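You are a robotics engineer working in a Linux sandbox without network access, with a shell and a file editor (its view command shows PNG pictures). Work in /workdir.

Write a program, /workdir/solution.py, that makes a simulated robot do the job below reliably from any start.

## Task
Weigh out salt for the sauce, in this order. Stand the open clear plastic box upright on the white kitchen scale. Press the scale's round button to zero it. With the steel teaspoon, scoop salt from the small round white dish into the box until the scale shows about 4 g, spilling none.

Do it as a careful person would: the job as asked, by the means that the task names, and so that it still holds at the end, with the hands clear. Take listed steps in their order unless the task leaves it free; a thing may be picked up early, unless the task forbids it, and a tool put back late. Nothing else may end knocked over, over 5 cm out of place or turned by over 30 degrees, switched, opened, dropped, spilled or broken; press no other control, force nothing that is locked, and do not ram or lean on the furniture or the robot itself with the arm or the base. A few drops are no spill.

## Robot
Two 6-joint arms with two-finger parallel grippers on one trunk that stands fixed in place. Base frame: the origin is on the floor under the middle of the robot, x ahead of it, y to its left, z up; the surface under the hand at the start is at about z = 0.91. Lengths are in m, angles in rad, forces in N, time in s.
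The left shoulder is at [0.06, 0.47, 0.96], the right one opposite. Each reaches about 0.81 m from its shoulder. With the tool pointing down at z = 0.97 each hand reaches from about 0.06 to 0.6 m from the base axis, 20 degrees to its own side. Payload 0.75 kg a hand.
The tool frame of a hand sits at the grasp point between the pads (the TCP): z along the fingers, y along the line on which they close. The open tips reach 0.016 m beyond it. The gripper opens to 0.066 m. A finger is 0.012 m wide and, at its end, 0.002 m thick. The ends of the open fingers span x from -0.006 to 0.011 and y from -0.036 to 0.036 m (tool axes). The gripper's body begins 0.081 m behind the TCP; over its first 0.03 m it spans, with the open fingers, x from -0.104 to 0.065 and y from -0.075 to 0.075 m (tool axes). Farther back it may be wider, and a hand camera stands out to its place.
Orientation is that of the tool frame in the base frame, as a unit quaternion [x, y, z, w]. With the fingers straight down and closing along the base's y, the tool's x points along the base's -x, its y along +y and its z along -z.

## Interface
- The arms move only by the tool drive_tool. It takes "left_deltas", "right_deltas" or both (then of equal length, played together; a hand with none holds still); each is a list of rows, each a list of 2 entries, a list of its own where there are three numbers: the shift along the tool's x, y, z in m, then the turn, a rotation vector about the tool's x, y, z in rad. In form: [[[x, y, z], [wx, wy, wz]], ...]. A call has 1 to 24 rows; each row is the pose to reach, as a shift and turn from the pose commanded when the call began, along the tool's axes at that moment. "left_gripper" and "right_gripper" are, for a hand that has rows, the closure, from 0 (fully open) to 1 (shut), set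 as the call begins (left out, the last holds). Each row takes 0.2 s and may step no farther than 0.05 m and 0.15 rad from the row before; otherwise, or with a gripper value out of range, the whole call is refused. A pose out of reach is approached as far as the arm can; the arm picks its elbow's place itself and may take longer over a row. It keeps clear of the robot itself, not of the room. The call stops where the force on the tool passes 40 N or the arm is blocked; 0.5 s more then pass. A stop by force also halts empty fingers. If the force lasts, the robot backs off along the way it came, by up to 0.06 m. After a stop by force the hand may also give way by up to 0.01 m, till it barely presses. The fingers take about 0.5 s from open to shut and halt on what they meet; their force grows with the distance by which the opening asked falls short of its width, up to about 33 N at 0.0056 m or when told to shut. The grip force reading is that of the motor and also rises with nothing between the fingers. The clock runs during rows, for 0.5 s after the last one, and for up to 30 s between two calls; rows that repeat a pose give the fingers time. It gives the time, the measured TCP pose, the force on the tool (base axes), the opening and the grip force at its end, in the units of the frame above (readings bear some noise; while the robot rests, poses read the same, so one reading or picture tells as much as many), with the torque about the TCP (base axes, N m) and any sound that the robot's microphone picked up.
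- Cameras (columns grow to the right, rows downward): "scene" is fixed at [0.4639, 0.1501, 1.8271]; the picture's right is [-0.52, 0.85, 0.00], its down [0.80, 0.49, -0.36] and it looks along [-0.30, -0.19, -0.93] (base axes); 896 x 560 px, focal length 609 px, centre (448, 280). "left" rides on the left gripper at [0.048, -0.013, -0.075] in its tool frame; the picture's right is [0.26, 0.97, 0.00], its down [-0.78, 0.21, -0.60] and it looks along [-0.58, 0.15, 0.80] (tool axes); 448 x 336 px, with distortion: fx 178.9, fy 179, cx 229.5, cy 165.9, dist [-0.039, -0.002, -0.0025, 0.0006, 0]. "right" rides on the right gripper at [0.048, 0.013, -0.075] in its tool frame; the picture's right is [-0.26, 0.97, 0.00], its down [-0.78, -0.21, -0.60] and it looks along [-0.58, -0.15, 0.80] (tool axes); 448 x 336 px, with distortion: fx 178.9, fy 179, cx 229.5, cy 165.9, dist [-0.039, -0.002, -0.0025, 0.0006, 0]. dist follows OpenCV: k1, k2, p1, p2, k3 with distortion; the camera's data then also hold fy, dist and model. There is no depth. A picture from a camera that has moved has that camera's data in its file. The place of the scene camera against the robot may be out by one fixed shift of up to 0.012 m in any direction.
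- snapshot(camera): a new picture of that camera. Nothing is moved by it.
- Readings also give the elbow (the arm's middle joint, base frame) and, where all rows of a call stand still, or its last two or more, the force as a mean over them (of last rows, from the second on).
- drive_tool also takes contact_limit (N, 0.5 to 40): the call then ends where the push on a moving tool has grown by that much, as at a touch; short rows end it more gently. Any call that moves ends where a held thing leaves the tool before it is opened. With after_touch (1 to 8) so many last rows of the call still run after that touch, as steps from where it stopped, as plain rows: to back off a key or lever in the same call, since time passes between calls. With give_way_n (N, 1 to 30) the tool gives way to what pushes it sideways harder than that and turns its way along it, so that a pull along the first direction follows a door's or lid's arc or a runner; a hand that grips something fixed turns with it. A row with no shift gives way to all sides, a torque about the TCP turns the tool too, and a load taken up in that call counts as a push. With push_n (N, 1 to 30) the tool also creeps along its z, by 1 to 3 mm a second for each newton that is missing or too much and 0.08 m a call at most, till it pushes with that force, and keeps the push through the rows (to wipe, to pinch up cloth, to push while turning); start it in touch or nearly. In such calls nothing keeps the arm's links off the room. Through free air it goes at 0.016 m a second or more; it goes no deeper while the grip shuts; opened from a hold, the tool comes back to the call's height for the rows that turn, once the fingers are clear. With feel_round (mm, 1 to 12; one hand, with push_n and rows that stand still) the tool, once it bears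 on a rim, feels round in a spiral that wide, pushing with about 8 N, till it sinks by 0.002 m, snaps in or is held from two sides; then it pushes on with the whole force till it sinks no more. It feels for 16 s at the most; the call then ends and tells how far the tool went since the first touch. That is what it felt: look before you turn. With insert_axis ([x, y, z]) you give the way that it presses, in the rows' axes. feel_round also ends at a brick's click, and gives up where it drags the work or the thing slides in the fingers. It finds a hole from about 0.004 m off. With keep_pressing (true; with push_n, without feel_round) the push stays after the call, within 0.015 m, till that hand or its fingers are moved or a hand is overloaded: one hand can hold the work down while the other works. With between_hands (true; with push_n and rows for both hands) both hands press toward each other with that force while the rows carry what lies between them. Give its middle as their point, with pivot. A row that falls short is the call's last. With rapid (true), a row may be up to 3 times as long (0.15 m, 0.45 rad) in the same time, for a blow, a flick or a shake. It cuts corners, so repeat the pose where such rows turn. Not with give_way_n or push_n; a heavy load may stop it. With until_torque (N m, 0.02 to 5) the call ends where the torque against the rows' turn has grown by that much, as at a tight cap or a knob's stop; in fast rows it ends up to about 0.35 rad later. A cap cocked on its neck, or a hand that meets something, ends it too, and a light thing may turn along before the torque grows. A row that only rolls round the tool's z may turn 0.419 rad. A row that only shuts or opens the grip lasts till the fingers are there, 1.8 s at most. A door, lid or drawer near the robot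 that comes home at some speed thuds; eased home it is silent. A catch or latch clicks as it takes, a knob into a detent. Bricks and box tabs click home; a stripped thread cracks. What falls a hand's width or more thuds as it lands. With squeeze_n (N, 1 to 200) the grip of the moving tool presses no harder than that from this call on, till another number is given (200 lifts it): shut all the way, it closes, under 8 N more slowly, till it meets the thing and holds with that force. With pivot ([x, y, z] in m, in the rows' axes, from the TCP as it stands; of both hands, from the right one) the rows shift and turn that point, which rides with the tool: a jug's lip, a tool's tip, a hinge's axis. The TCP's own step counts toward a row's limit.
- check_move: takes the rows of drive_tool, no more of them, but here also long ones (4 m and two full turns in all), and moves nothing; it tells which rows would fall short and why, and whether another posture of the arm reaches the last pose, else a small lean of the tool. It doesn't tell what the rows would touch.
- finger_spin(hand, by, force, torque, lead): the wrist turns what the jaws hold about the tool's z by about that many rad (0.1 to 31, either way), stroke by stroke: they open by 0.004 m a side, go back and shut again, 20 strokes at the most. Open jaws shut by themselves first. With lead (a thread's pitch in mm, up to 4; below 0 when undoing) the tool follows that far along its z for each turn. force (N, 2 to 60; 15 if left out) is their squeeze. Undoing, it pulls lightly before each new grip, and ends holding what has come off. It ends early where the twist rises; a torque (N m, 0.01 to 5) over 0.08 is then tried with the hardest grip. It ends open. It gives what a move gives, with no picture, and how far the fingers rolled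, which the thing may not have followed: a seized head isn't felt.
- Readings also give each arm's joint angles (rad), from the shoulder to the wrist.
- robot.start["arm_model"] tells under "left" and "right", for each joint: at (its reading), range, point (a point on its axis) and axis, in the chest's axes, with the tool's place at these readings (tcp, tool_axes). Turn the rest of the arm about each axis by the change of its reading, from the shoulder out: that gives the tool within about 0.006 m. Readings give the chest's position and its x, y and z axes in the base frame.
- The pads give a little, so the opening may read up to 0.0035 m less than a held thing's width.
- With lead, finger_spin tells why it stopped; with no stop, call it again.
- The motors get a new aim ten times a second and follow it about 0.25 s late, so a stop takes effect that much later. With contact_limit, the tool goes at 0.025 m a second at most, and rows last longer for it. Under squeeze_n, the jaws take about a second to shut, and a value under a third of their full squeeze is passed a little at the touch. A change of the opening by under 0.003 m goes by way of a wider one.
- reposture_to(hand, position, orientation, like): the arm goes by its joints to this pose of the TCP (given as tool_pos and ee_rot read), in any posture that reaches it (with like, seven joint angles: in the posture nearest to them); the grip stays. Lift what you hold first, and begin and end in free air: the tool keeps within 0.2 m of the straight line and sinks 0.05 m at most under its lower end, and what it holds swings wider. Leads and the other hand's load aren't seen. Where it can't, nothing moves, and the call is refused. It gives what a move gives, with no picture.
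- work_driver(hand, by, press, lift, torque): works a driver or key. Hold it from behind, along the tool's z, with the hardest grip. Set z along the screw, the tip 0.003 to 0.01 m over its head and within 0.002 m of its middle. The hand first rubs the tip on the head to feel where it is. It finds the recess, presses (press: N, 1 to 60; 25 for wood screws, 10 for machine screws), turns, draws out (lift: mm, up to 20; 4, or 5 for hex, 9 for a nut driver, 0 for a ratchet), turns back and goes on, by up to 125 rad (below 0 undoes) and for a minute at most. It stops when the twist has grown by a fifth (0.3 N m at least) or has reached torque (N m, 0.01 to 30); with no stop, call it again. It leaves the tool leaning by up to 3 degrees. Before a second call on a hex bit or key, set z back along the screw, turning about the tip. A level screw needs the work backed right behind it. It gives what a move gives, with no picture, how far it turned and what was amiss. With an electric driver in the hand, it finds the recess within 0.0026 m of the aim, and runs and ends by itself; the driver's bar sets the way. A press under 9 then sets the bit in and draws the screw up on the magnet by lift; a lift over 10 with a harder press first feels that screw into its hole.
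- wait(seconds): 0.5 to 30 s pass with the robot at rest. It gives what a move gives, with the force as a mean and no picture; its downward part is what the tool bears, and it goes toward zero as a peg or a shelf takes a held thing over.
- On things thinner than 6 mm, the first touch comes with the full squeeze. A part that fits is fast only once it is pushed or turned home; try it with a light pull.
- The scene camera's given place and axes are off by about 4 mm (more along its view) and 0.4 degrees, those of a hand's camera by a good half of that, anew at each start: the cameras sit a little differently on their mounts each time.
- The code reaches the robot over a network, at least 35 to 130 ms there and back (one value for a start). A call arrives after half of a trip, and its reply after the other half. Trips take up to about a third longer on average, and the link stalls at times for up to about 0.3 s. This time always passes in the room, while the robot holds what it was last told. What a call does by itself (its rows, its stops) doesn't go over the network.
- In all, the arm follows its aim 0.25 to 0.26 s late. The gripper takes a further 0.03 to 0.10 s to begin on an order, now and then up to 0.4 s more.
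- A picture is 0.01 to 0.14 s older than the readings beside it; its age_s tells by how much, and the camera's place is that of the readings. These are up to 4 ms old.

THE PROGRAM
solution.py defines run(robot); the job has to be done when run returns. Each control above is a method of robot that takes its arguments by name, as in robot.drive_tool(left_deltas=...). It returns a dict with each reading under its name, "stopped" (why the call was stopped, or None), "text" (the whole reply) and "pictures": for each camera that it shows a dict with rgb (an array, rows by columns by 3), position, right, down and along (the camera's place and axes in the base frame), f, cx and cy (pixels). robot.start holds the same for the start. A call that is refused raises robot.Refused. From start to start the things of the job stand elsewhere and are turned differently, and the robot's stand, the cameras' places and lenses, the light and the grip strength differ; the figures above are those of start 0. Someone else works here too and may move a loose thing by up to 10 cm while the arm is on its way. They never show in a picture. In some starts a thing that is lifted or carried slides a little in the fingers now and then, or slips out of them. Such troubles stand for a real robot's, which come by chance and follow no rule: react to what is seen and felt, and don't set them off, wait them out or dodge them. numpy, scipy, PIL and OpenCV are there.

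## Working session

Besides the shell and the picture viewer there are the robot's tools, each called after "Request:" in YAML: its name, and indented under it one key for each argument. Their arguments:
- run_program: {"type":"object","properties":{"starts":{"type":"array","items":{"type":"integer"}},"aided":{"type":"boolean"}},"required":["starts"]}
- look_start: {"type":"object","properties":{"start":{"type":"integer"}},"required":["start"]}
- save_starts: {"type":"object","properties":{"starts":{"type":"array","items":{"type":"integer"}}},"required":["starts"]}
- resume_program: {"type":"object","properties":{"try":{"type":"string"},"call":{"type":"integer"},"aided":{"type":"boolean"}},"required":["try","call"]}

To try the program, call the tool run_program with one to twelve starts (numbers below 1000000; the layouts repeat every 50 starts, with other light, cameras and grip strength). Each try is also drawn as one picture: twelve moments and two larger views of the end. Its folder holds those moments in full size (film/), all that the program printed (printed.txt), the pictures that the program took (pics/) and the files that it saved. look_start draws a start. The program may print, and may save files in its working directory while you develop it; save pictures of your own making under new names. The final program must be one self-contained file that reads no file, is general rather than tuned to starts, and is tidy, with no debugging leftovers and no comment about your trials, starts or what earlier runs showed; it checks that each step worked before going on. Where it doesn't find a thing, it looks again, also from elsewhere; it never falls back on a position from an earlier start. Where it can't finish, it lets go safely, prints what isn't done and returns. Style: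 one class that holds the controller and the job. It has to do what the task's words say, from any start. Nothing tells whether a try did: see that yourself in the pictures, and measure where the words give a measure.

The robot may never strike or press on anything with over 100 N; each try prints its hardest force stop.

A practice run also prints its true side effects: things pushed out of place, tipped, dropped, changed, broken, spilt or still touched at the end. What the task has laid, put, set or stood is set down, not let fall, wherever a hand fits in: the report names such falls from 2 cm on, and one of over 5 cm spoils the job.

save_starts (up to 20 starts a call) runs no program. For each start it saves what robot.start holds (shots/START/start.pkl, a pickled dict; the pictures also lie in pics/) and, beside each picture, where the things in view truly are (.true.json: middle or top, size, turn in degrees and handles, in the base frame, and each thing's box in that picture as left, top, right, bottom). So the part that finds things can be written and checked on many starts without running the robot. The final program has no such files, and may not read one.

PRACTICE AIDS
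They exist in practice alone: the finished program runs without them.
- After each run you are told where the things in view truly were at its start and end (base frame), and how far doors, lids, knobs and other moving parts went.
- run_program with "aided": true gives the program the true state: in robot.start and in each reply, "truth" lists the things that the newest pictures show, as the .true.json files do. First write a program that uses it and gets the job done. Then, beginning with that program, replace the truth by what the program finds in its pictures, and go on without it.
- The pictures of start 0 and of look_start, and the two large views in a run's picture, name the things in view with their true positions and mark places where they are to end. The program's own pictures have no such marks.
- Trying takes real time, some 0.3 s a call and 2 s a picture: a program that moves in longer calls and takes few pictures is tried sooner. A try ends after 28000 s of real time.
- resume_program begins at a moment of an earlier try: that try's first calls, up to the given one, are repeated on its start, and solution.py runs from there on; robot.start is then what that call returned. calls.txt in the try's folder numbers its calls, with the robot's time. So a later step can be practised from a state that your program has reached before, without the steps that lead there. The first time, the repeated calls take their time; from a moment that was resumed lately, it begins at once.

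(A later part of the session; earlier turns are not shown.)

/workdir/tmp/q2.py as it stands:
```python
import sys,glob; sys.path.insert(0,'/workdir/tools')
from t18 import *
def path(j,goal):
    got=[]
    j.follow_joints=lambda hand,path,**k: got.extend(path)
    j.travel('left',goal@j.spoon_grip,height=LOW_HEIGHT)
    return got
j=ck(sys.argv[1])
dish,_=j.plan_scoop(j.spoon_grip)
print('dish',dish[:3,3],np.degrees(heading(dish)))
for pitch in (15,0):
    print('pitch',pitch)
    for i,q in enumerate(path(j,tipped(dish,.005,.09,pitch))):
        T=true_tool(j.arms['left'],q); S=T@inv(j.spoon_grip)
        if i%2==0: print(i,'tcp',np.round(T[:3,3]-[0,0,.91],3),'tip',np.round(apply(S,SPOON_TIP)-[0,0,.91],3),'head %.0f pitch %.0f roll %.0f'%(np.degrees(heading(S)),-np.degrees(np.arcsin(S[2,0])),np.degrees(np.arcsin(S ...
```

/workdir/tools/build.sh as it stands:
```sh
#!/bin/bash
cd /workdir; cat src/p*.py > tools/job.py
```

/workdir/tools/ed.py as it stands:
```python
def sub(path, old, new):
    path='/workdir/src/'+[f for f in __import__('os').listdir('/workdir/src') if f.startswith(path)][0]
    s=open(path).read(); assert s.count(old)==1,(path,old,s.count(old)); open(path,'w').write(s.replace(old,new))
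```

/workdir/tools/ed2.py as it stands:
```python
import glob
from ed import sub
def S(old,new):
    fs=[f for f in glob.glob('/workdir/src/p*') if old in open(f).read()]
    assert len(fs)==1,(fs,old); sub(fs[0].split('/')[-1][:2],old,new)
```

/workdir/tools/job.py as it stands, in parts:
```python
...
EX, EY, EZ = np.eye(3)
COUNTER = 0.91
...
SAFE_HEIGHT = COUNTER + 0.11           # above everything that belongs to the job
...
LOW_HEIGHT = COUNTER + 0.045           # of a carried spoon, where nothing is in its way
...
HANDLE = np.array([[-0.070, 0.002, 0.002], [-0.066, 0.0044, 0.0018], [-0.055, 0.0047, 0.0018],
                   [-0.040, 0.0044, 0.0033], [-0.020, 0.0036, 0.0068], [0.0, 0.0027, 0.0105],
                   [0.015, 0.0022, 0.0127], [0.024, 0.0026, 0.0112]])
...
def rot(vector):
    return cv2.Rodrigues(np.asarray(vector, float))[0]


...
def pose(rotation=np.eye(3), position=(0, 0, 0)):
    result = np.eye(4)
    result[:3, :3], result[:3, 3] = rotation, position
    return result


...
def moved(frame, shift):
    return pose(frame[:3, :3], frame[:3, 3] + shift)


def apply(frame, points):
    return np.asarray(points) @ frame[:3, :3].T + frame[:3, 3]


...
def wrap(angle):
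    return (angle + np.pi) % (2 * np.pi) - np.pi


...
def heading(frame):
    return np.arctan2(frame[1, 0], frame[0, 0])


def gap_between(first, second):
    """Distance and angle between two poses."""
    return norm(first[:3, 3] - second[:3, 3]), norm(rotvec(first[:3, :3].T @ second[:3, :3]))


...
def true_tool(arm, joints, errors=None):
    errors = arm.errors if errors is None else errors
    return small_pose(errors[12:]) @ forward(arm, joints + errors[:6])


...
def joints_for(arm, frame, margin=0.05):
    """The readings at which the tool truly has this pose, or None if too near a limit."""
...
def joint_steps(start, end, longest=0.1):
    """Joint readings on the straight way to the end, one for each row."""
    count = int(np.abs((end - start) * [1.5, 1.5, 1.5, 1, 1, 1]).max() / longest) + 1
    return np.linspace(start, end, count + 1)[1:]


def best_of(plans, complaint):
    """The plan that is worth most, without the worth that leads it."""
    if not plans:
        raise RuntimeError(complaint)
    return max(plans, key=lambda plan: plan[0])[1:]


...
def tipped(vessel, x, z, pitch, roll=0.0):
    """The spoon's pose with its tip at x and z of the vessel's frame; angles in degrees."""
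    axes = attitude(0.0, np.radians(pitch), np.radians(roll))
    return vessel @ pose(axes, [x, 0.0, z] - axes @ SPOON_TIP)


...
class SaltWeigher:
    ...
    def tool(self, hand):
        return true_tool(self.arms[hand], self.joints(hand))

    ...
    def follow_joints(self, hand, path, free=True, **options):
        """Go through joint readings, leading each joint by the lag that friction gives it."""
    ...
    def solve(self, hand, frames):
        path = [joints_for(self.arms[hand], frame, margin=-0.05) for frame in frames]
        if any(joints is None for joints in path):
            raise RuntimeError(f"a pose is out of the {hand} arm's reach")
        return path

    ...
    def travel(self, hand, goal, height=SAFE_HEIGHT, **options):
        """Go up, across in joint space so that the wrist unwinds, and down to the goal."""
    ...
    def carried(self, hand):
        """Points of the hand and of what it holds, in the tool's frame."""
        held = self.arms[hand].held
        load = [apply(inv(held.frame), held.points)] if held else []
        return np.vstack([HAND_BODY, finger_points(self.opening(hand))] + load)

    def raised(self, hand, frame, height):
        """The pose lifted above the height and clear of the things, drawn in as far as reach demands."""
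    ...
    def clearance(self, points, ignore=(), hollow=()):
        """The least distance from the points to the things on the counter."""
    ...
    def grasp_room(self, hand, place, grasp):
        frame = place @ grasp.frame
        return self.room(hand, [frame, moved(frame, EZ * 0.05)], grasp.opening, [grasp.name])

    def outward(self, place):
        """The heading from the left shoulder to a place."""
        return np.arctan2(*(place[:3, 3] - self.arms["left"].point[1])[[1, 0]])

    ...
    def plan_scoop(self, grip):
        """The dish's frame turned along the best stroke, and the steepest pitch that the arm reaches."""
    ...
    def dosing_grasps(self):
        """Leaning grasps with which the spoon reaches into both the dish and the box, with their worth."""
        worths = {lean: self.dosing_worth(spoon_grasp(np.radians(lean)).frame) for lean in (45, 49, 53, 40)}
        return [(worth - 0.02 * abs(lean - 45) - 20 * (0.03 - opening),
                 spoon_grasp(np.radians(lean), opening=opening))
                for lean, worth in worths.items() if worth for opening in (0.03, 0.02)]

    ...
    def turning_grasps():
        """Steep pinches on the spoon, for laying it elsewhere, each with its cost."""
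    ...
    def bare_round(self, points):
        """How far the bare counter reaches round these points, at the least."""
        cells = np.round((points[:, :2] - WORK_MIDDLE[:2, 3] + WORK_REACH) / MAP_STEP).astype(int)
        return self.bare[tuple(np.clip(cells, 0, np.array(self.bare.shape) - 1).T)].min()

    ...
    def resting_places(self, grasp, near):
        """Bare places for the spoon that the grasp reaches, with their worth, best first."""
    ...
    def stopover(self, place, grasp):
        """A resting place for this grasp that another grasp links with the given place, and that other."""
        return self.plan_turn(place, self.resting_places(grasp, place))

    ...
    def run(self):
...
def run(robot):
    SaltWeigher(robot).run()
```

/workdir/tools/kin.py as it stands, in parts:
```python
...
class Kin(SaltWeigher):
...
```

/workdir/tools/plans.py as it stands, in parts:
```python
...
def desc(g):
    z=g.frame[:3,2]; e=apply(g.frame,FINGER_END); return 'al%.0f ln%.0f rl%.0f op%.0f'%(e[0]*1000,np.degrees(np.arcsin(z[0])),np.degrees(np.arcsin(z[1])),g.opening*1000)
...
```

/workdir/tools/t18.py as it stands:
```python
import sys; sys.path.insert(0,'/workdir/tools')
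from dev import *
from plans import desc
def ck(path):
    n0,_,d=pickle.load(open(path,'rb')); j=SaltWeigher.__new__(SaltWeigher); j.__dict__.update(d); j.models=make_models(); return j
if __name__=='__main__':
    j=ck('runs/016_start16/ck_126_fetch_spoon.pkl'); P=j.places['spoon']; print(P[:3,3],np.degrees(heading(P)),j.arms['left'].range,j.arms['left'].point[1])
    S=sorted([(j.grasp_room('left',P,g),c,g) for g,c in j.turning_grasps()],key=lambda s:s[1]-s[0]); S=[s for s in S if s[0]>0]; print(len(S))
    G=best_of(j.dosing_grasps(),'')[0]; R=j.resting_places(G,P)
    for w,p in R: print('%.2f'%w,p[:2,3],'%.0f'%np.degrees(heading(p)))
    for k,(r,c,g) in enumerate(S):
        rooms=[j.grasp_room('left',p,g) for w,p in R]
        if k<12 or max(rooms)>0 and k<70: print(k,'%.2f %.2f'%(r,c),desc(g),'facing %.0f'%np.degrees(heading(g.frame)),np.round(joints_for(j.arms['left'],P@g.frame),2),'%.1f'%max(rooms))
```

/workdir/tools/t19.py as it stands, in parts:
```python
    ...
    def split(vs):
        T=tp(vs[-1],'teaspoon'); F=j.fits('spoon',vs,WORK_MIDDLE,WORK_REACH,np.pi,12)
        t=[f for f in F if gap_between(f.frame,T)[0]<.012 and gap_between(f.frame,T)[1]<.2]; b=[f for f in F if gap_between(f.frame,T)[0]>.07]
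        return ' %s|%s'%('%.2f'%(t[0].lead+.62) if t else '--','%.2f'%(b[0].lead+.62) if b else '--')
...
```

```bash
cd /workdir; python3 tmp/q2.py runs/030_start1006/ck_147_add_salt.pkl; for r in 1000 1010; do ls runs/030_start$r/ck*add_salt* | tr '\n' ' '; done
```

```text
dish [0.38859656 0.1402668  0.91      ] -62.31378658062891
pitch 15
0 tcp [0.305 0.263 0.069] tip [0.408 0.259 0.06 ] head -2 pitch -0 roll -0 [ 1.12 -0.31  2.38 -1.    0.88  1.65]
2 tcp [0.307 0.266 0.066] tip [0.409 0.259 0.051] head -4 pitch 4 roll 3 [ 1.08 -0.3   2.35 -0.89  0.89  1.46]
4 tcp [0.308 0.268 0.065] tip [0.409 0.256 0.042] head -7 pitch 8 roll 6 [ 1.03 -0.3   2.31 -0.78  0.89  1.26]
6 tcp [0.31  0.267 0.07 ] tip [0.407 0.25  0.04 ] head -11 pitch 12 roll 8 [ 0.99 -0.3   2.27 -0.67  0.91  1.05]
8 tcp [0.311 0.266 0.076] tip [0.404 0.242 0.039] head -15 pitch 16 roll 8 [ 0.94 -0.29  2.22 -0.55  0.94  0.84]
10 tcp [0.312 0.262 0.08 ] tip [0.401 0.231 0.038] head -20 pitch 20 roll 8 [ 0.9  -0.29  2.18 -0.45  0.95  0.65]
12 tcp [0.313 0.26  0.127] tip [0.4   0.225 0.083] head -23 pitch 21 roll 7 [ 0.88 -0.32  2.04 -0.36  1.1   0.49]
14 tcp [0.316 0.255 0.133] tip [0.396 0.211 0.085] head -29 pitch 23 roll 6 [ 0.83 -0.3   2.   -0.27  1.11  0.32]
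16 tcp [0.319 0.249 0.134] tip [0.393 0.196 0.085] head -36 pitch 24 roll 4 [ 0.79 -0.29  1.97 -0.17  1.1   0.15]
18 tcp [0.324 0.242 0.134] tip [0.391 0.18  0.085] head -43 pitch 23 roll 2 [ 0.74 -0.27  1.96 -0.08  1.08 -0.02]
20 tcp [0.33  0.235 0.132] tip [0.39  0.164 0.086] head -50 pitch 21 roll 0 [ 0.7  -0.26  1.96  0.02  1.04 -0.2 ]
22 tcp [0.337 0.228 0.126] tip [0.39  0.149 0.085] head -56 pitch 19 roll -0 [ 0.65 -0.24  1.97  0.13  0.98 -0.4 ]
24 tcp [0.345 0.222 0.125] tip [0.391 0.135 0.09 ] head -62 pitch 15 roll -0 [ 0.61 -0.22  1.98  0.25  0.94 -0.61]
pitch 0
0 tcp [0.305 0.263 0.069] tip [0.408 0.259 0.06 ] head -2 pitch -0 roll -0 [ 1.12 -0.31  2.38 -1.    0.88  1.65]
2 tcp [0.302 0.268 0.06 ] tip [0.404 0.259 0.043] head -5 pitch 5 roll 3 [ 1.08 -0.31  2.37 -0.88  0.87  1.46]
4 tcp [0.298 0.27  0.066] tip [0.397 0.257 0.041] head -8 pitch 10 roll 5 [ 1.03 -0.34  2.33 -0.73  0.89  1.22]
6 tcp [0.294 0.271 0.073] tip [0.39  0.251 0.039] head -12 pitch 14 roll 5 [ 0.99 -0.35  2.29 -0.59  0.92  1.  ]
8 tcp [0.291 0.27  0.078] tip [0.383 0.243 0.038] head -17 pitch 18 roll 5 [ 0.95 -0.36  2.26 -0.47  0.94  0.8 ]
10 tcp [0.289 0.267 0.082] tip [0.375 0.232 0.038] head -22 pitch 21 roll 4 [ 0.91 -0.37  2.23 -0.36  0.95  0.62]
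12 tcp [0.289 0.263 0.106] tip [0.372 0.222 0.06 ] head -26 pitch 22 roll 2 [ 0.87 -0.38  2.15 -0.27  1.03  0.47]
14 tcp [0.287 0.26  0.13 ] tip [0.366 0.213 0.082] head -31 pitch 23 roll 0 [ 0.84 -0.4   2.08 -0.19  1.09  0.34]
16 tcp [0.289 0.254 0.133] tip [0.362 0.199 0.085] head -37 pitch 22 roll -2 [ 0.8  -0.39  2.07 -0.09  1.08  0.19]
18 tcp [0.292 0.248 0.131] tip [0.36  0.185 0.086] head -42 pitch 21 roll -4 [ 0.76 -0.39  2.08 -0.    1.04  0.04]
20 tcp [0.297 0.242 0.127] tip [0.361 0.171 0.086] head -47 pitch 18 roll -5 [ 0.71 -0.38  2.1   0.09  0.98 -0.12]
22 tcp [0.304 0.236 0.122] tip [0.363 0.159 0.087] head -52 pitch 15 roll -6 [ 0.67 -0.37  2.13  0.19  0.91 -0.29]
24 tcp [0.313 0.232 0.117] tip [0.368 0.149 0.089] head -55 pitch 11 roll -5 [ 0.63 -0.35  2.16  0.31  0.83 -0.47]
26 tcp [0.323 0.228 0.11 ] tip [0.376 0.141 0.09 ] head -59 pitch 7 roll -4 [ 0.58 -0.33  2.2   0.44  0.75 -0.68]
28 tcp [0.336 0.227 0.104] tip [0.385 0.137 0.092] head -61 pitch 2 roll -2 [ 0.54 -0.31  2.23  0.59  0.67 -0.92]
30 tcp [0.343 0.227 0.102] tip [0.391 0.135 0.094] head -62 pitch -0 roll -0 [ 0.52 -0.3   2.25  0.68  0.64 -1.05]
runs/030_start1000/ck_161_add_salt.pkl runs/030_start1000/ck_168_add_salt.pkl runs/030_start1000/ck_299_add_salt.pkl runs/030_start1000/ck_346_add_salt.pkl runs/030_start1000/ck_372_add_salt.pkl runs/030_start1000/ck_83_add_salt.pkl runs/030_start1010/ck_163_add_salt.pkl runs/030_start1010/ck_171_add_salt.pkl runs/030_start1010/ck_205_add_salt.pkl runs/030_start1010/ck_253_add_salt.pkl runs/030_start1010/ck_264_add_salt.pkl runs/030_start1010/ck_309_add_salt.pkl runs/030_start1010/ck_357_add_salt.pkl runs/030_start1010/ck_398_add_salt.pkl runs/030_start1010/ck_83_add_salt.pkl 
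```

```bash
cd /workdir; cp -r src tmp/src_030; python3 - <<'E'
import sys; sys.path.insert(0,'/workdir/tools')
from ed2 import S
S('''        """Bare places for the spoon that the grasp reaches, with their worth, best first."""
        places = []
        for x, y, aside in product(np.arange(0.28, 0.6, 0.03), np.arange(0.08, 0.36, 0.03),
                                   (-0.6, 0.6, -1.0, 1.0)):
            place = pose(position=[x, y, COUNTER])
            place[:3, :3] = rot(EZ * (self.outward(place) + aside))
            points = apply(place, grasp.points)
            margin = min(self.bare_round(points), self.clearance(points, ["spoon"]))
            room = min(margin / 0.025, self.grasp_room("left", place, grasp)) if margin > 0.008 else -1
            if room > 0:
                distance, angle = gap_between(place, near)
                places.append((room - 2 * distance - 0.1 * angle, place))
        return sorted(places, key=lambda pair: -pair[0])[:10]
''','''        """Bare places for the spoon that the grasp reaches, with their worth: the best of each heading.

        Best are those well in from the counter's edge that head as the spoon does when it scoops.
        """
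        places = {aside: [] for aside in (-0.6, -1.0, 0.6, 1.0)}
        for x, y, aside in product(np.arange(0.28, 0.6, 0.03), np.arange(0.08, 0.36, 0.03), places):
            place = pose(position=[x, y, COUNTER])
            place[:3, :3] = rot(EZ * (self.outward(place) + aside))
            points = apply(place, grasp.points)
            margin = min(self.bare_round(points), self.clearance(points, ["spoon"]))
            room = min(margin / 0.025, self.grasp_room("left", place, grasp)) if margin > 0.008 else -1
            if room > 0:
                distance, angle = gap_between(place, near)
                merit = 4 * min(self.bare_round(points[:1]), 0.07) + 0.35 * (aside < 0)
                places[aside].append((room + merit - 2 * distance - 0.1 * angle, place))
        return [pair for pairs in places.values() for pair in sorted(pairs, key=lambda pair: -pair[0])[:4]]
''')
S("starts[:200 // len(goals)]","starts[:320 // len(goals)]")
S("tipped(dish, 0.005, 0.09, 15) @ self.spoon_grip","tipped(dish, 0.005, 0.09, 0) @ self.spoon_grip")
E
cp tools/job.py tmp/job_030.py; tools/build.sh
cat > tmp/q3.py <<'E'
import sys,glob,time,importlib; sys.path.insert(0,'/workdir/tools'); sys.path.insert(0,'/workdir/tmp')
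from t18 import *
import job_030 as O
from multiprocessing import Pool
def one(run):
    cks=sorted(glob.glob(run+'/ck_*_fetch_spoon.pkl'),key=lambda p:int(p.split('ck_')[1].split('_')[0]))
    if not cks: return run
    out=run[5:]
    for cls in (O.SaltWeigher,SaltWeigher):
        j=ck(cks[0]); j.__class__=cls
        P=j.places['spoon']; t=time.process_time()
        grasps=j.dosing_grasps()
        direct=[g for w,g in grasps if j.grasp_room('left',P,g)>0.1]
        if direct: return out+' direct aside %.1f'%wrap(heading(P)-j.outward(P))
        try:
            t=time.process_time(); goal,g=j.stopover(P,*best_of(grasps,''))
            out+=' | %s aside %.1f edge %.0f d %.0f turn %.0f room %.1f %s %.1fs'%(np.round(goal[:2,3],2),wrap(heading(goal)-j.outward(goal)),1e3*j.bare_round(apply(goal,HANDLE[:1])),1e3*gap_between(goal,P)[0],np.degrees(gap_between(goal,P)[1]),min(j.grasp_room('left',P,g),j.grasp_room('left',goal,g)),desc(g),time.process_time()-t)
        except RuntimeError as e: out+=' | '+str(e)
    return out
runs=sorted(glob.glob('runs/030*')+glob.glob('runs/025*')+glob.glob('runs/024*')+glob.glob('runs/028_start4*')+glob.glob('runs/023*'))
with Pool(4) as p:
    for o in p.imap(one,runs): print(o,flush=True)
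E
nproc; timeout 550 python3 tmp/q3.py 2>&1 | cut -c1-260
```

```text
2
023_start111 direct aside 2.6
023_start172 direct aside 0.3
023_start250 | [0.43 0.2 ] aside -1.0 edge 34 d 73 turn 98 room 1.0 al-26 ln0 rl0 op30 1.0s | [0.43 0.17] aside -0.6 edge 65 d 88 turn 118 room 1.0 al-26 ln0 rl0 op30 1.1s
023_start251 direct aside -2.0
023_start256 | [0.34 0.26] aside 0.6 edge 38 d 122 turn 113 room 0.7 al-26 ln-34 rl0 op18 1.0s | [0.31 0.17] aside -1.0 edge 61 d 28 turn 142 room 0.1 al-26 ln0 rl0 op30 1.1s
023_start259 direct aside 2.5
023_start264 direct aside 0.7
023_start267 direct aside 1.4
023_start268 | [0.4  0.26] aside -0.6 edge 38 d 18 turn 129 room 1.0 al-26 ln0 rl0 op30 1.1s | [0.43 0.17] aside -1.0 edge 63 d 82 turn 98 room 1.0 al-26 ln0 rl0 op30 1.4s
023_start280 | [0.4  0.14] aside 1.0 edge 65 d 126 turn 91 room 0.7 al-26 ln0 rl0 op30 1.0s | [0.55 0.2 ] aside -1.0 edge 40 d 56 turn 170 room 0.6 al-26 ln0 rl0 op30 1.1s
023_start282 direct aside -2.8
023_start284 direct aside 0.9
024_start303 | [0.49 0.23] aside 1.0 edge 81 d 133 turn 48 room 0.2 al-26 ln-34 rl-9 op18 0.7s | [0.49 0.23] aside 1.0 edge 81 d 133 turn 48 room 0.2 al-26 ln-34 rl-9 op18 0.7s
024_start308 | [0.49 0.17] aside -1.0 edge 42 d 62 turn 154 room 0.3 al-26 ln-17 rl0 op30 0.7s | [0.46 0.17] aside -1.0 edge 57 d 92 turn 152 room 0.4 al-26 ln-34 rl0 op30 0.8s
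024_start310 direct aside 1.8
024_start312 | [0.37 0.2 ] aside -0.6 edge 38 d 52 turn 44 room 1.0 al-26 ln0 rl0 op30 1.0s | [0.34 0.2 ] aside -0.6 edge 42 d 67 turn 47 room 1.0 al-26 ln0 rl0 op30 1.4s
024_start316 | [0.31 0.26] aside -1.0 edge 31 d 133 turn 82 room 0.6 al-26 ln-49 rl0 op30 1.0s | [0.28 0.23] aside -1.0 edge 70 d 172 turn 74 room 0.6 al-26 ln-49 rl0 op30 1.0s
024_start319 direct aside 0.9
024_start320 direct aside 0.1
024_start323 direct aside 0.2
024_start325 direct aside -0.7
024_start326 direct aside 1.0
024_start328 | [0.49 0.14] aside -0.6 edge 48 d 37 turn 110 room 1.0 al-26 ln17 rl0 op30 1.2s | [0.46 0.11] aside -0.6 edge 76 d 78 turn 115 room 1.0 al-26 ln17 rl0 op30 1.4s
024_start331 direct aside -0.8
025_start303 | [0.49 0.23] aside 1.0 edge 81 d 133 turn 48 room 0.3 al-26 ln-34 rl-9 op18 0.8s | [0.49 0.23] aside 1.0 edge 81 d 133 turn 48 room 0.3 al-26 ln-34 rl-9 op18 0.9s
025_start326 direct aside 1.0
025_start331 direct aside -0.8
028_start403 | [0.49 0.23] aside 1.0 edge 81 d 134 turn 48 room 0.2 al-26 ln-34 rl-9 op18 0.8s | [0.49 0.23] aside 1.0 edge 81 d 134 turn 48 room 0.2 al-26 ln-34 rl-9 op18 0.8s
028_start417 direct aside 1.4
028_start418 | [0.4 0.2] aside -1.0 edge 44 d 43 turn 99 room 1.0 al-26 ln0 rl0 op30 1.2s | [0.43 0.17] aside -1.0 edge 63 d 81 turn 99 room 1.0 al-26 ln0 rl0 op30 1.1s
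028_start431 direct aside -0.8
028_start445 direct aside 0.1
030_start1000 | [0.43 0.2 ] aside -1.0 edge 34 d 73 turn 98 room 1.0 al-26 ln0 rl0 op30 1.2s | [0.43 0.17] aside -0.6 edge 63 d 88 turn 118 room 1.0 al-26 ln0 rl0 op30 1.0s
030_start1001 direct aside -2.0
030_start1002 direct aside -2.0
030_start1003 | [0.49 0.23] aside 1.0 edge 82 d 134 turn 48 room 0.2 al-26 ln-34 rl-9 op18 0.6s | [0.49 0.23] aside 1.0 edge 82 d 134 turn 48 room 0.2 al-26 ln-34 rl-9 op18 0.7s
030_start1004 direct aside 1.5
030_start1005 direct aside 1.1
030_start1006 | [0.34 0.26] aside 0.6 edge 36 d 123 turn 113 room 0.7 al-26 ln-34 rl0 op18 0.9s | [0.31 0.17] aside -1.0 edge 60 d 29 turn 142 room 0.1 al-26 ln0 rl0 op30 1.0s
030_start1007 direct aside -2.6
030_start1008 | [0.49 0.17] aside -1.0 edge 44 d 63 turn 154 room 0.3 al-26 ln-17 rl0 op30 0.5s | [0.49 0.17] aside -1.0 edge 44 d 63 turn 154 room 0.3 al-26 ln-17 rl0 op30 0.6s
030_start1009 direct aside 2.5
030_start1010 direct aside 1.8
030_start1011 direct aside 2.6
```

```bash
cd /workdir; python3 - <<'E'
import sys; sys.path.insert(0,'/workdir/tools')
from ed2 import S
S('''    def travel(self, hand, goal, height=SAFE_HEIGHT, **options):
        """Go up, across in joint space so that the wrist unwinds, and down to the goal."""
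        ends = self.solve(hand, [self.raised(hand, frame, height) for frame in (self.tool(hand), goal)])
        across = [self.raised(hand, true_tool(self.arms[hand], joints), height - 0.01)
                  for joints in joint_steps(*ends)]
        stops = [self.joints(hand), ends[0]] + self.solve(hand, across + [goal])
        path = [joints for pair in zip(stops, stops[1:]) for joints in joint_steps(*pair, longest=0.13)]
        self.follow_joints(hand, path, **options)
''','''    def travel(self, hand, goal, height=SAFE_HEIGHT, level=False, **options):
        """Go up, across in joint space so that the wrist unwinds, and down to the goal."""
        ends = self.solve(hand, [self.raised(hand, frame, height) for frame in (self.tool(hand), goal)])
        across = [true_tool(self.arms[hand], joints) for joints in joint_steps(*ends)]
        if level:
            across[:-1] = [self.levelled(hand, frame) for frame in across[:-1]]
        across = [self.raised(hand, frame, height - 0.01) for frame in across]
        stops = [self.joints(hand), ends[0]] + self.solve(hand, across + [goal])
        path = [joints for pair in zip(stops, stops[1:]) for joints in joint_steps(*pair, longest=0.13)]
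        self.follow_joints(hand, path, **options)

    def levelled(self, hand, frame):
        """The pose turned about the grasp point till the held thing is level, as far as the arm allows."""
        arm = self.arms[hand]
        up = (frame @ inv(arm.held.frame))[:3, 2]
        for share in np.arange(1.0, 0.0, -0.1):
            turned = pose(rot(share * np.cross(up, EZ) / np.sinc(np.arccos(min(up[2], 1)) / np.pi)) @ frame[:3, :3], frame[:3, 3])
            if joints_for(arm, turned, margin=0.2) is not None:
                return turned
        return frame
''')
S("0.35 * (aside < 0)","0.15 * (aside < 0)")
E
tools/build.sh
cat > tmp/q2.py <<'E'
import sys,glob; sys.path.insert(0,'/workdir/tools')
from t18 import *
def path(j,goal,**k):
    got=[]
    j.follow_joints=lambda hand,path,**k: got.extend(path)
    j.travel('left',goal@j.spoon_grip,height=LOW_HEIGHT,**k)
    return got
for run in sorted(glob.glob('runs/030*')+glob.glob('runs/028*')+glob.glob('runs/023*')):
  for c in sorted(glob.glob(run+'/ck_*_add_salt.pkl'),key=lambda p:int(p.split('ck_')[1].split('_')[0])):
    j=ck(c)
    if not j.arms['left'].held: continue
    dish,_=j.plan_scoop(j.spoon_grip); S0=j.tool('left')@inv(j.spoon_grip)
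    out='%s aside %.1f'%(run[5:],wrap(heading(S0)-j.outward(S0)))
    for pitch,level in ((15,False),(0,True)):
        Q=np.array(path(j,tipped(dish,.005,.09,pitch),level=level))
        T=[true_tool(j.arms['left'],q) for q in Q]; Ss=[t@inv(j.spoon_grip) for t in T]
        h=np.array([t[2,3]-.91 for t in T])*1e3; tilt=np.degrees([np.arccos(min(1,s[2,2])) for s in Ss])
        step=max(gap_between(a,b)[0] for a,b in zip(Ss,Ss[1:]))
        clear=min(j.clearance(apply(t,j.carried('left'))) for t in T)
        out+=' | rows %d h max %.0f mean %.0f tilt %.0f minx %.2f wrist %.2f step %.0f clear %.0f'%(len(Q),h.max(),h.mean(),tilt.max(),min(s[0,3] for s in Ss),Q[:,4].min(),step*1e3,clear*1e3)
    print(out); break
E
timeout 550 python3 tmp/q2.py
```

```text
023_start111 aside 1.0 | rows 28 h max 141 mean 114 tilt 29 minx 0.34 wrist 0.95 step 24 clear 33 | rows 42 h max 113 mean 94 tilt 9 minx 0.33 wrist 0.51 step 20 clear 35
023_start172 aside 0.3 | rows 22 h max 128 mean 97 tilt 19 minx 0.31 wrist 0.65 step 19 clear 35 | rows 31 h max 102 mean 76 tilt 2 minx 0.31 wrist 0.42 step 20 clear 35
023_start250 aside -1.0 | rows 13 h max 125 mean 116 tilt 15 minx 0.32 wrist 0.95 step 13 clear 36 | rows 11 h max 104 mean 102 tilt 0 minx 0.32 wrist 0.65 step 14 clear 35
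023_start251 aside -1.0 | rows 15 h max 125 mean 108 tilt 15 minx 0.26 wrist 0.99 step 22 clear 36 | rows 16 h max 114 mean 101 tilt 0 minx 0.26 wrist 0.76 step 19 clear 35
023_start256 aside 0.6 | rows 26 h max 134 mean 104 tilt 24 minx 0.34 wrist 0.88 step 23 clear 33 | rows 37 h max 110 mean 90 tilt 7 minx 0.31 wrist 0.52 step 13 clear 35
023_start259 aside 2.5 | rows 35 h max 157 mean 112 tilt 41 minx 0.29 wrist 1.07 step 24 clear 34 | rows 47 h max 102 mean 84 tilt 0 minx 0.29 wrist 0.55 step 21 clear 30
023_start264 aside 0.7 | rows 25 h max 130 mean 95 tilt 22 minx 0.29 wrist 0.91 step 19 clear 35 | rows 34 h max 102 mean 78 tilt 0 minx 0.29 wrist 0.41 step 15 clear 35
023_start267 aside 1.4 | rows 29 h max 148 mean 113 tilt 34 minx 0.38 wrist 0.99 step 17 clear 36 | rows 43 h max 112 mean 86 tilt 12 minx 0.38 wrist 0.47 step 14 clear 34
023_start268 aside -0.6 | rows 15 h max 125 mean 102 tilt 15 minx 0.40 wrist 0.77 step 14 clear 35 | rows 10 h max 102 mean 89 tilt 1 minx 0.40 wrist 0.57 step 24 clear 35
023_start280 aside 1.0 | rows 28 h max 141 mean 122 tilt 29 minx 0.34 wrist 0.95 step 19 clear 35 | rows 40 h max 113 mean 102 tilt 9 minx 0.34 wrist 0.49 step 25 clear 35
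023_start282 aside -1.0 | rows 13 h max 125 mean 115 tilt 15 minx 0.31 wrist 0.94 step 16 clear 36 | rows 12 h max 106 mean 102 tilt 0 minx 0.31 wrist 0.66 step 15 clear 35
023_start284 aside 0.9 | rows 28 h max 140 mean 102 tilt 29 minx 0.32 wrist 0.93 step 23 clear 32 | rows 41 h max 114 mean 85 tilt 10 minx 0.30 wrist 0.51 step 13 clear 35
028_start137 aside 0.6 | rows 27 h max 135 mean 98 tilt 25 minx 0.47 wrist 0.70 step 23 clear 34 | rows 44 h max 127 mean 85 tilt 19 minx 0.46 wrist 0.42 step 23 clear 35
028_start187 aside 0.5 | rows 27 h max 135 mean 98 tilt 25 minx 0.47 wrist 0.69 step 23 clear 34 | rows 43 h max 127 mean 86 tilt 19 minx 0.46 wrist 0.41 step 23 clear 35
028_start237 aside 0.6 | rows 27 h max 135 mean 98 tilt 24 minx 0.47 wrist 0.70 step 23 clear 33 | rows 43 h max 127 mean 86 tilt 18 minx 0.46 wrist 0.42 step 23 clear 35
028_start37 aside 0.6 | rows 27 h max 135 mean 98 tilt 25 minx 0.47 wrist 0.70 step 23 clear 34 | rows 44 h max 127 mean 86 tilt 18 minx 0.46 wrist 0.42 step 23 clear 35
028_start403 aside 1.0 | rows 27 h max 142 mean 108 tilt 30 minx 0.47 wrist 0.92 step 23 clear 34 | rows 39 h max 120 mean 93 tilt 14 minx 0.45 wrist 0.48 step 20 clear 35
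028_start417 aside 1.4 | rows 29 h max 154 mean 113 tilt 39 minx 0.38 wrist 0.89 step 25 clear 35 | rows 48 h max 151 mean 84 tilt 19 minx 0.38 wrist 0.43 step 30 clear 33
028_start418 aside -0.6 | rows 15 h max 125 mean 102 tilt 15 minx 0.40 wrist 0.77 step 14 clear 36 | rows 10 h max 102 mean 88 tilt 0 minx 0.40 wrist 0.50 step 21 clear 33
028_start431 aside -0.8 | rows 16 h max 125 mean 99 tilt 15 minx 0.30 wrist 0.95 step 15 clear 36 | rows 12 h max 102 mean 86 tilt 1 minx 0.30 wrist 0.58 step 21 clear 35
028_start445 aside 0.1 | rows 13 h max 125 mean 101 tilt 15 minx 0.28 wrist 0.51 step 26 clear 35 | rows 17 h max 102 mean 87 tilt 0 minx 0.28 wrist 0.48 step 18 clear 35
028_start87 aside 0.5 | rows 27 h max 135 mean 98 tilt 25 minx 0.47 wrist 0.70 step 23 clear 34 | rows 43 h max 127 mean 86 tilt 18 minx 0.46 wrist 0.41 step 23 clear 35
030_start1000 aside -1.0 | rows 13 h max 125 mean 116 tilt 15 minx 0.32 wrist 0.96 step 14 clear 36 | rows 11 h max 104 mean 102 tilt 0 minx 0.32 wrist 0.66 step 14 clear 35
030_start1001 aside -1.1 | rows 15 h max 125 mean 107 tilt 15 minx 0.26 wrist 0.99 step 21 clear 36 | rows 16 h max 113 mean 100 tilt 0 minx 0.26 wrist 0.76 step 19 clear 35
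030_start1002 aside -1.9 | rows 21 h max 133 mean 104 tilt 23 minx 0.31 wrist 0.96 step 23 clear 31 | rows 17 h max 102 mean 89 tilt 0 minx 0.31 wrist 0.64 step 24 clear 35
030_start1003 aside 1.3 | rows 27 h max 143 mean 108 tilt 30 minx 0.48 wrist 1.01 step 22 clear 35 | rows 39 h max 109 mean 90 tilt 6 minx 0.46 wrist 0.49 step 20 clear 35
030_start1004 aside 1.0 | rows 28 h max 141 mean 107 tilt 29 minx 0.36 wrist 0.99 step 23 clear 35 | rows 41 h max 112 mean 90 tilt 8 minx 0.34 wrist 0.52 step 20 clear 34
030_start1005 aside 1.0 | rows 28 h max 138 mean 106 tilt 27 minx 0.26 wrist 1.01 step 22 clear 35 | rows 39 h max 102 mean 88 tilt 0 minx 0.26 wrist 0.57 step 20 clear 35
030_start1006 aside 0.6 | rows 26 h max 134 mean 104 tilt 24 minx 0.34 wrist 0.88 step 23 clear 35 | rows 39 h max 113 mean 89 tilt 9 minx 0.31 wrist 0.52 step 13 clear 33
030_start1007 aside -2.6 | rows 23 h max 140 mean 123 tilt 28 minx 0.25 wrist 1.01 step 30 clear 35 | rows 22 h max 107 mean 100 tilt 1 minx 0.25 wrist 0.81 step 28 clear 35
030_start1008 aside -1.0 | rows 13 h max 125 mean 109 tilt 15 minx 0.34 wrist 0.98 step 24 clear 36 | rows 14 h max 108 mean 97 tilt 0 minx 0.34 wrist 0.70 step 17 clear 35
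030_start1009 aside 1.0 | rows 27 h max 139 mean 122 tilt 28 minx 0.37 wrist 0.96 step 16 clear 35 | rows 38 h max 114 mean 98 tilt 10 minx 0.37 wrist 0.48 step 20 clear 34
030_start1010 aside 1.0 | rows 26 h max 136 mean 105 tilt 28 minx 0.26 wrist 0.99 step 26 clear 35 | rows 39 h max 104 mean 85 tilt 3 minx 0.26 wrist 0.41 step 13 clear 35
030_start1011 aside 2.6 | rows 36 h max 158 mean 117 tilt 43 minx 0.32 wrist 1.06 step 22 clear 35 | rows 48 h max 102 mean 89 tilt 9 minx 0.32 wrist 0.55 step 18 clear 34
```

```bash
cd /workdir; python3 - <<'E'
import sys; sys.path.insert(0,'/workdir/tools')
from ed2 import S
S('''        ends = self.solve(hand, [self.raised(hand, frame, height) for frame in (self.tool(hand), goal)])
        across = [true_tool(self.arms[hand], joints) for joints in joint_steps(*ends)]
        if level:
            across[:-1] = [self.levelled(hand, frame) for frame in across[:-1]]
''','''        first, last = (self.raised(hand, frame, height) for frame in (self.tool(hand), goal))
        ends = self.solve(hand, [first, last])
        across = [true_tool(self.arms[hand], joints) for joints in joint_steps(*ends)]
        if level:
            line = np.linspace(first[:3, 3], last[:3, 3], len(across) + 1)[1:-1]
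            across[:-1] = [self.levelled(hand, frame, point) for frame, point in zip(across, line)]
''')
S('''    def levelled(self, hand, frame):
        """The pose turned about the grasp point till the held thing is level, as far as the arm allows."""
        arm = self.arms[hand]
        up = (frame @ inv(arm.held.frame))[:3, 2]
        for share in np.arange(1.0, 0.0, -0.1):
            turned = pose(rot(share * np.cross(up, EZ) / np.sinc(np.arccos(min(up[2], 1)) / np.pi)) @ frame[:3, :3], frame[:3, 3])
''','''    def levelled(self, hand, frame, point):
        """The pose brought to the point, with the held thing as level as the arm allows."""
        arm = self.arms[hand]
        righting = np.cross((frame @ inv(arm.held.frame))[:3, 2], EZ)
        for share in np.linspace(1, 0, 11):
            turned = pose(rot(righting * share) @ frame[:3, :3], point)
''')
S("tipped(dish, 0.005, 0.09, 0) @ self.spoon_grip, height=LOW_HEIGHT)","tipped(dish, 0.005, 0.09, 0) @ self.spoon_grip, LOW_HEIGHT, level=True)")
S('''self.travel("left", moved(frame, EZ * 0.04), height=LOW_HEIGHT)''','''self.travel("left", moved(frame, EZ * 0.04), LOW_HEIGHT, level=True)''')
E
tools/build.sh; timeout 550 python3 tmp/q2.py | cut -d'|' -f1,3; cat tools/kin.py
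```

```text
023_start111 aside 1.0 | rows 41 h max 105 mean 100 tilt 4 minx 0.34 wrist 0.45 step 22 clear 35
023_start172 aside 0.3 | rows 32 h max 102 mean 91 tilt 1 minx 0.31 wrist 0.50 step 5 clear 35
023_start250 aside -1.0 | rows 11 h max 102 mean 100 tilt 0 minx 0.32 wrist 0.65 step 12 clear 35
023_start251 aside -1.0 | rows 16 h max 102 mean 88 tilt 0 minx 0.26 wrist 0.76 step 20 clear 35
023_start256 aside 0.6 | rows 37 h max 103 mean 96 tilt 1 minx 0.34 wrist 0.45 step 16 clear 35
023_start259 aside 2.5 | rows 45 h max 107 mean 92 tilt 5 minx 0.29 wrist 0.56 step 17 clear 35
023_start264 aside 0.7 | rows 35 h max 102 mean 88 tilt 0 minx 0.29 wrist 0.50 step 7 clear 35
023_start267 aside 1.4 | rows 41 h max 108 mean 96 tilt 5 minx 0.38 wrist 0.45 step 23 clear 35
023_start268 aside -0.6 | rows 10 h max 102 mean 90 tilt 1 minx 0.40 wrist 0.57 step 24 clear 35
023_start280 aside 1.0 | rows 40 h max 107 mean 99 tilt 4 minx 0.34 wrist 0.46 step 23 clear 35
023_start282 aside -1.0 | rows 12 h max 102 mean 100 tilt 0 minx 0.31 wrist 0.66 step 14 clear 35
023_start284 aside 0.9 | rows 42 h max 104 mean 93 tilt 1 minx 0.32 wrist 0.45 step 9 clear 33
028_start137 aside 0.6 | rows 39 h max 114 mean 97 tilt 10 minx 0.47 wrist 0.41 step 6 clear 35
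028_start187 aside 0.5 | rows 38 h max 116 mean 95 tilt 10 minx 0.47 wrist 0.41 step 7 clear 33
028_start237 aside 0.6 | rows 40 h max 115 mean 97 tilt 10 minx 0.47 wrist 0.41 step 7 clear 34
028_start37 aside 0.6 | rows 39 h max 115 mean 97 tilt 10 minx 0.47 wrist 0.41 step 5 clear 35
028_start403 aside 1.0 | rows 41 h max 110 mean 97 tilt 6 minx 0.49 wrist 0.42 step 13 clear 35
028_start417 aside 1.4 | rows 45 h max 113 mean 99 tilt 11 minx 0.38 wrist 0.44 step 19 clear 35
028_start418 aside -0.6 | rows 10 h max 102 mean 89 tilt 0 minx 0.40 wrist 0.50 step 21 clear 31
028_start431 aside -0.8 | rows 11 h max 102 mean 88 tilt 1 minx 0.30 wrist 0.58 step 21 clear 35
028_start445 aside 0.1 | rows 17 h max 102 mean 87 tilt 0 minx 0.28 wrist 0.48 step 21 clear 35
028_start87 aside 0.5 | rows 39 h max 115 mean 97 tilt 10 minx 0.47 wrist 0.41 step 5 clear 35
030_start1000 aside -1.0 | rows 11 h max 102 mean 100 tilt 0 minx 0.32 wrist 0.66 step 12 clear 35
030_start1001 aside -1.1 | rows 17 h max 102 mean 87 tilt 0 minx 0.26 wrist 0.76 step 22 clear 35
030_start1002 aside -1.9 | rows 18 h max 102 mean 91 tilt 0 minx 0.31 wrist 0.64 step 18 clear 35
030_start1003 aside 1.3 | rows 39 h max 104 mean 93 tilt 2 minx 0.49 wrist 0.47 step 14 clear 35
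030_start1004 aside 1.0 | rows 40 h max 103 mean 94 tilt 1 minx 0.37 wrist 0.48 step 11 clear 33
030_start1005 aside 1.0 | rows 39 h max 103 mean 95 tilt 1 minx 0.26 wrist 0.56 step 5 clear 35
030_start1006 aside 0.6 | rows 39 h max 105 mean 95 tilt 3 minx 0.34 wrist 0.45 step 8 clear 35
030_start1007 aside -2.6 | rows 22 h max 102 mean 97 tilt 1 minx 0.25 wrist 0.81 step 24 clear 35
030_start1008 aside -1.0 | rows 15 h max 103 mean 92 tilt 0 minx 0.34 wrist 0.70 step 22 clear 35
030_start1009 aside 1.0 | rows 38 h max 106 mean 100 tilt 3 minx 0.37 wrist 0.44 step 25 clear 35
030_start1010 aside 1.0 | rows 39 h max 102 mean 94 tilt 1 minx 0.26 wrist 0.42 step 9 clear 35
030_start1011 aside 2.6 | rows 48 h max 109 mean 95 tilt 14 minx 0.32 wrist 0.57 step 10 clear 35
"kinematic run of the whole job on all layouts: clearances of the travels, setbacks"
import sys,time,traceback; sys.path.insert(0,'/workdir/tools')
from dev import *
import plans
class Kin(SaltWeigher):
    def __init__(s,i,rng):
        s.__dict__.update(plans.make(i,rng).__dict__); s.q={h:SaltWeigher.joints(s,h) for h in HANDS}; s.gap={h:.066 for h in HANDS}
        s.robot=Record(Refused=KeyError,wait=lambda **k:None); s.reply=dict(s.reply,text='click'); s.g=0; s.out=[]; s.rows=0; s.worst=(1,''); s.calibrated=True; s.rng=rng
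        s.low=(9,''); s.leans=[]
        if len(sys.argv)>2 and sys.argv[2]=='far':
            goal=[(.55,-.08),(.5,-.08),(.55,-.03),(.55,.02),(.45,-.13),(.58,-.05),(.4,.07)][i%7]; d=np.r_[goal-s.places['scale'][:2,3],0]; s.out.append(str(goal))
            P=grid(WORK_MIDDLE,*WORK_REACH,MAP_STEP); s.bare=np.roll(s.bare,np.round(d[:2]/MAP_STEP).astype(int),(0,1))*(P[...,0]>goal[0]-.16)
            for n in s.places:
                Q=moved(s.places[n],d); Q[0,3]=min(Q[0,3],dict(dish=.585,spoon=.62,box=.62,scale=1)[n]); s.places[n]=Q
        elif len(sys.argv)>2:
            for n in ('spoon','box'):
                for _ in range(50):
                    P=s.places[n]@pose(rot(EZ*rng.normal()*.5)); P=moved(P,np.r_[rng.uniform(-.07,.07,2),0]); pts=apply(P,spoon_points() if n=='spoon' else box_points())
                    if s.clearance(pts,[n])>.01 and (n=='box' and pts[:,0].min()>.24 or s.bare_round(pts[:3])>0): s.places[n]=P; break
    def joints(s,h): return s.q[h]
    def opening(s,h): return s.gap[h]
    def send(s,h,c,opening=None,**k):
        if opening is not None: s.gap[h]=max(opening,.0065)
    def follow_joints(s,h,path,opening=None,**k):
        s.send(h,[],opening); who=[f.name for f in traceback.extract_stack()]; s.rows+=len(path)
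        if 'travel' in who:
            tag=h+' '+who[who.index('travel')-1]; a=s.arms[h]; C=s.carried(h); P=[apply(true_tool(a,q),C) for q in path]
            cl=np.array([min(s.clearance(p),p[:,2].min()-COUNTER) for p in P]); ends=min(cl[0],cl[-1])
            Q=np.vstack([s.q[h],path]); detour=(np.abs(np.diff(Q,axis=0)).sum(0)-np.abs(Q[-1]-Q[0])).max()
            if cl.min()<min(.02,ends-.002): s.out.append('%s clear %.0f'%(tag,cl.min()*1000))
            if detour>1.6: s.out.append('%s detour %.1f'%(tag,detour))
        s.q[h]=np.array(path[-1]); e=min(q[2] for q in path)
        if e<s.low[0]: s.low=(e,h+' '+' '.join(w for w in who if w in('take','pour','scoop','travel','set_down','rise','look_at','move_box','put_salt_back','press_flat','survey','lay_spoon')))
    def look(s,c): return None
    def survey(s):
        for h in HANDS: s.park(h)
        for h in HANDS:
            side=np.sign(s.arms[h].point[1,1]); P,s.places=s.places,{}
            for x,y,z,yaw,lean,roll in SURVEY_POSES: s.travel(h,pose(tool_down(side*yaw,lean,side*roll),[x,side*y,z]))
            s.park(h); s.places=P
        s.look_round(); return True
    def fit(s,n,v,a,*r): return Record(frame=a,lead=1,score=1,seen=1)
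    def handle_end(s): return 0.
    def pour(s): s.g+=2; s.leans.append(plans.desc(s.arms['left'].held).split()[1]+'/%.0f'%((apply(s.plan_tipping('box',s.spoon_grip)[-1],SPOON_TIP)[2]-.928)*1e3)); super().pour()
    def read_display(s):
        J.read_grams=lambda *a: s.g if s.zeroed or 'press_button' in [f.name for f in traceback.extract_stack()] else 80
        return super().read_display()
    def get_clear(s): s.out.append('SETBACK '+' '.join(f.name for f in traceback.extract_tb(sys.exc_info()[2]))+' '+str(sys.exc_info()[1])); super().get_clear()
import io,contextlib
rng=np.random.default_rng(int(sys.argv[1]))
for i in plans.Ls:
    j=Kin(i,rng); t=time.time(); b=io.StringIO()
    with contextlib.redirect_stdout(b): j.run()
    print(i,j.rows,j.leans[:1],'elbow %.2f %s'%j.low,'%.0fs'%(time.time()-t),[l for l in b.getvalue().split('\n') if l.startswith('Not')] or '',' | '.join(dict.fromkeys(j.out)),flush=True)
```

```bash
cd /workdir; (timeout 560 python3 tools/kin.py 11 x > tmp/kin_x.txt 2>&1 &) ; timeout 560 python3 tools/kin.py 12 far > tmp/kin_far.txt 2>&1; sleep 5; cut -c1-250 tmp/kin_x.txt; cut -c1-250 tmp/kin_far.txt
```

```text
0 1418 ['ln40/40'] elbow 0.72 right survey look_at travel 5s  
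1 1430 ['ln40/40'] elbow 0.73 left survey look_at travel 5s  
2 1391 ['ln45/40'] elbow 0.65 left survey travel 4s  
3 1638 ['ln49/54'] elbow 0.72 left survey look_at travel 9s  
4 1504 ['ln45/40'] elbow 0.72 left survey look_at travel 4s  
5 1439 ['ln45/40'] elbow 0.72 left survey look_at travel 5s  
6 1643 ['ln45/40'] elbow 0.68 left survey travel 8s  
7 1530 ['ln45/40'] elbow 0.70 right move_box take travel 4s  
8 1604 ['ln45/46'] elbow 0.64 left take press_flat 8s  
9 1478 ['ln45/40'] elbow 0.71 left survey look_at travel 4s  
10 1492 ['ln45/40'] elbow 0.72 left survey travel 3s  
11 1471 ['ln40/40'] elbow 0.73 right survey look_at travel 3s  
12 1445 ['ln53/40'] elbow 0.72 left survey look_at travel 3s  
13 1395 ['ln45/46'] elbow 0.70 right survey look_at travel 4s  
14 1481 ['ln45/40'] elbow 0.72 left survey look_at travel 3s  
15 1391 ['ln45/46'] elbow 0.70 right survey look_at travel 4s  
16 1635 ['ln45/40'] elbow 0.72 right survey look_at travel 8s  
17 1431 ['ln40/62'] elbow 0.62 left scoop 6s  
18 1361 ['ln40/62'] elbow 0.42 right move_box 5s  
19 1474 ['ln45/40'] elbow 0.71 right survey look_at travel 4s  
20 1371 ['ln40/40'] elbow 0.74 right survey look_at travel 4s  
21 1614 ['ln45/40'] elbow 0.55 left lay_spoon set_down rise 7s  
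22 1437 ['ln45/40'] elbow 0.71 left survey look_at travel 4s  
23 1409 ['ln40/40'] elbow 0.58 left survey travel 4s  
24 1448 ['ln49/40'] elbow 0.71 left look_at travel 4s  
25 1442 ['ln49/46'] elbow 0.72 left survey look_at travel 6s  
26 1450 ['ln45/40'] elbow 0.70 left survey look_at travel 3s  
27 1369 ['ln45/40'] elbow 0.70 right survey look_at travel 3s  
28 1601 ['ln45/46'] elbow 0.59 left lay_spoon set_down rise 8s  
29 1671 ['ln45/54'] elbow 0.45 left take rise 8s  
30 1715 ['ln45/40'] elbow 0.72 right survey look_at travel 7s  
31 1352 ['ln53/46'] elbow 0.74 right survey look_at travel 5s  
32 1417 ['ln45/40'] elbow 0.71 right survey look_at travel 4s  
33 1424 ['ln40/40'] elbow 0.61 left take press_flat 5s  
34 1470 ['ln45/40'] elbow 0.71 left survey look_at travel 5s  
0 1586 ['ln45/78'] elbow 0.67 right move_box set_down rise 12s  (0.55, -0.08)
1 1548 ['ln45/62'] elbow 0.70 right move_box look_at travel 11s  (0.5, -0.08)
2 1551 ['ln45/70'] elbow 0.66 left survey travel 15s  (0.55, -0.03)
3 1588 ['ln49/62'] elbow 0.37 left lay_spoon set_down rise 11s  (0.55, 0.02)
4 1543 ['ln53/54'] elbow 0.70 right survey look_at travel 7s  (0.45, -0.13)
5 1416 ['ln53/70'] elbow 0.51 right move_box set_down rise 6s  (0.58, -0.05)
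6 1495 ['ln40/40'] elbow 0.68 left survey travel 3s  (0.4, 0.07)
7 1617 ['ln45/78'] elbow 0.45 right move_box 10s  (0.55, -0.08)
8 1625 ['ln45/62'] elbow 0.41 left lay_spoon set_down rise 9s  (0.5, -0.08)
9 1587 ['ln49/62'] elbow 0.66 right move_box set_down rise 12s  (0.55, -0.03)
10 1458 ['ln45/54'] elbow 0.41 left lay_spoon set_down rise 8s  (0.55, 0.02)
11 1626 ['ln53/54'] elbow 0.72 right survey look_at travel 11s  (0.45, -0.13)
12 1292 ['ln45/78'] elbow 0.48 right move_box set_down rise 7s  (0.58, -0.05)
13 1355 ['ln45/40'] elbow 0.69 right move_box set_down rise 3s  (0.4, 0.07)
14 1419 ['ln45/78'] elbow 0.58 right move_box 6s  (0.55, -0.08)
15 1322 ['ln53/62'] elbow 0.71 right survey look_at travel 5s  (0.5, -0.08)
16 1575 ['ln45/70'] elbow 0.47 left take press_flat 10s  (0.55, -0.03)
17 1404 ['ln49/62'] elbow 0.66 right move_box set_down rise 6s  (0.55, 0.02)
18 1589 ['ln53/54'] elbow 0.72 left survey look_at travel 10s  (0.45, -0.13)
19 1478 ['ln53/78'] elbow 0.49 right move_box set_down rise 10s  (0.58, -0.05)
20 1358 ['ln40/40'] elbow 0.69 right move_box set_down rise 3s  (0.4, 0.07)
21 912 [] elbow 0.68 right move_box set_down rise 22s ['Not done (no grasp moves the spoon to where it is needed): weighing out the salt', 'Not done (it shows 0 g): leaving the right weight on the scale'] (0.55, -0.08) | SETBACK keep_trying fetch_spo
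22 1405 ['ln49/54'] elbow 0.71 left survey look_at travel 7s  (0.5, -0.08)
23 1308 ['ln40/78'] elbow 0.58 left survey travel 7s  (0.55, -0.03)
24 1311 ['ln40/62'] elbow 0.65 right move_box set_down rise 8s  (0.55, 0.02)
25 1348 ['ln53/54'] elbow 0.72 left survey look_at travel 6s  (0.45, -0.13)
26 1401 ['ln40/78'] elbow 0.48 right move_box set_down rise 7s  (0.58, -0.05)
27 1356 ['ln45/40'] elbow 0.68 right move_box set_down rise 3s  (0.4, 0.07)
28 1664 ['ln45/78'] elbow 0.25 left lay_spoon set_down rise 10s  (0.55, -0.08)
29 1678 ['ln49/54'] elbow 0.50 left lay_spoon set_down rise 9s  (0.5, -0.08)
30 1618 ['ln45/70'] elbow 0.37 left lay_spoon set_down rise 9s  (0.55, -0.03) | left lay_spoon clear 15
31 1314 ['ln49/62'] elbow 0.67 right move_box set_down rise 5s  (0.55, 0.02)
32 1625 ['ln45/62'] elbow 0.71 right survey look_at travel 12s  (0.45, -0.13)
33 1597 ['ln49/78'] elbow 0.48 right move_box set_down rise 13s  (0.58, -0.05)
34 1445 ['ln45/40'] elbow 0.67 right move_box set_down rise 3s  (0.4, 0.07)
```

```bash
cd /workdir; cat > tmp/q4.py <<'E'
import sys; sys.path.insert(0,'/workdir/tools'); sys.path.insert(0,'/workdir/tmp')
sys.argv=['x','12','far']
src=open('/workdir/tools/kin.py').read().split('import io,contextlib')[0]; exec(src)
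import job_030 as O
rng=np.random.default_rng(12)
for i in plans.Ls:
    j=Kin(i,rng)
    if i==21: break
P=j.places['spoon']; print({n:(np.round(f[:2,3],3),round(np.degrees(heading(f)))) for n,f in j.places.items()})
j.places['box']=j.places['scale']@pose(rot(EZ*np.pi/2),PAN)
G=best_of(j.dosing_grasps(),'')[0]
print('starts',sum(j.grasp_room('left',P,g)>0 for g,c in j.turning_grasps()),'places',len(j.resting_places(G,P)))
for cls in (O.SaltWeigher,SaltWeigher):
    k=cls.__new__(cls); k.__dict__.update(j.__dict__)
    try: print(k.stopover(P,G)[0][:2,3])
    except RuntimeError as e: print(e)
E
python3 tmp/q4.py
```

```text
{'box': (array([ 0.62 , -0.309]), -106), 'scale': (array([ 0.55, -0.08]), 0), 'dish': (array([0.458, 0.08 ]), 72), 'spoon': (array([0.62 , 0.135]), -120)}
starts 0 places 15
no grasp moves the spoon to where it is needed
no grasp moves the spoon to where it is needed
```

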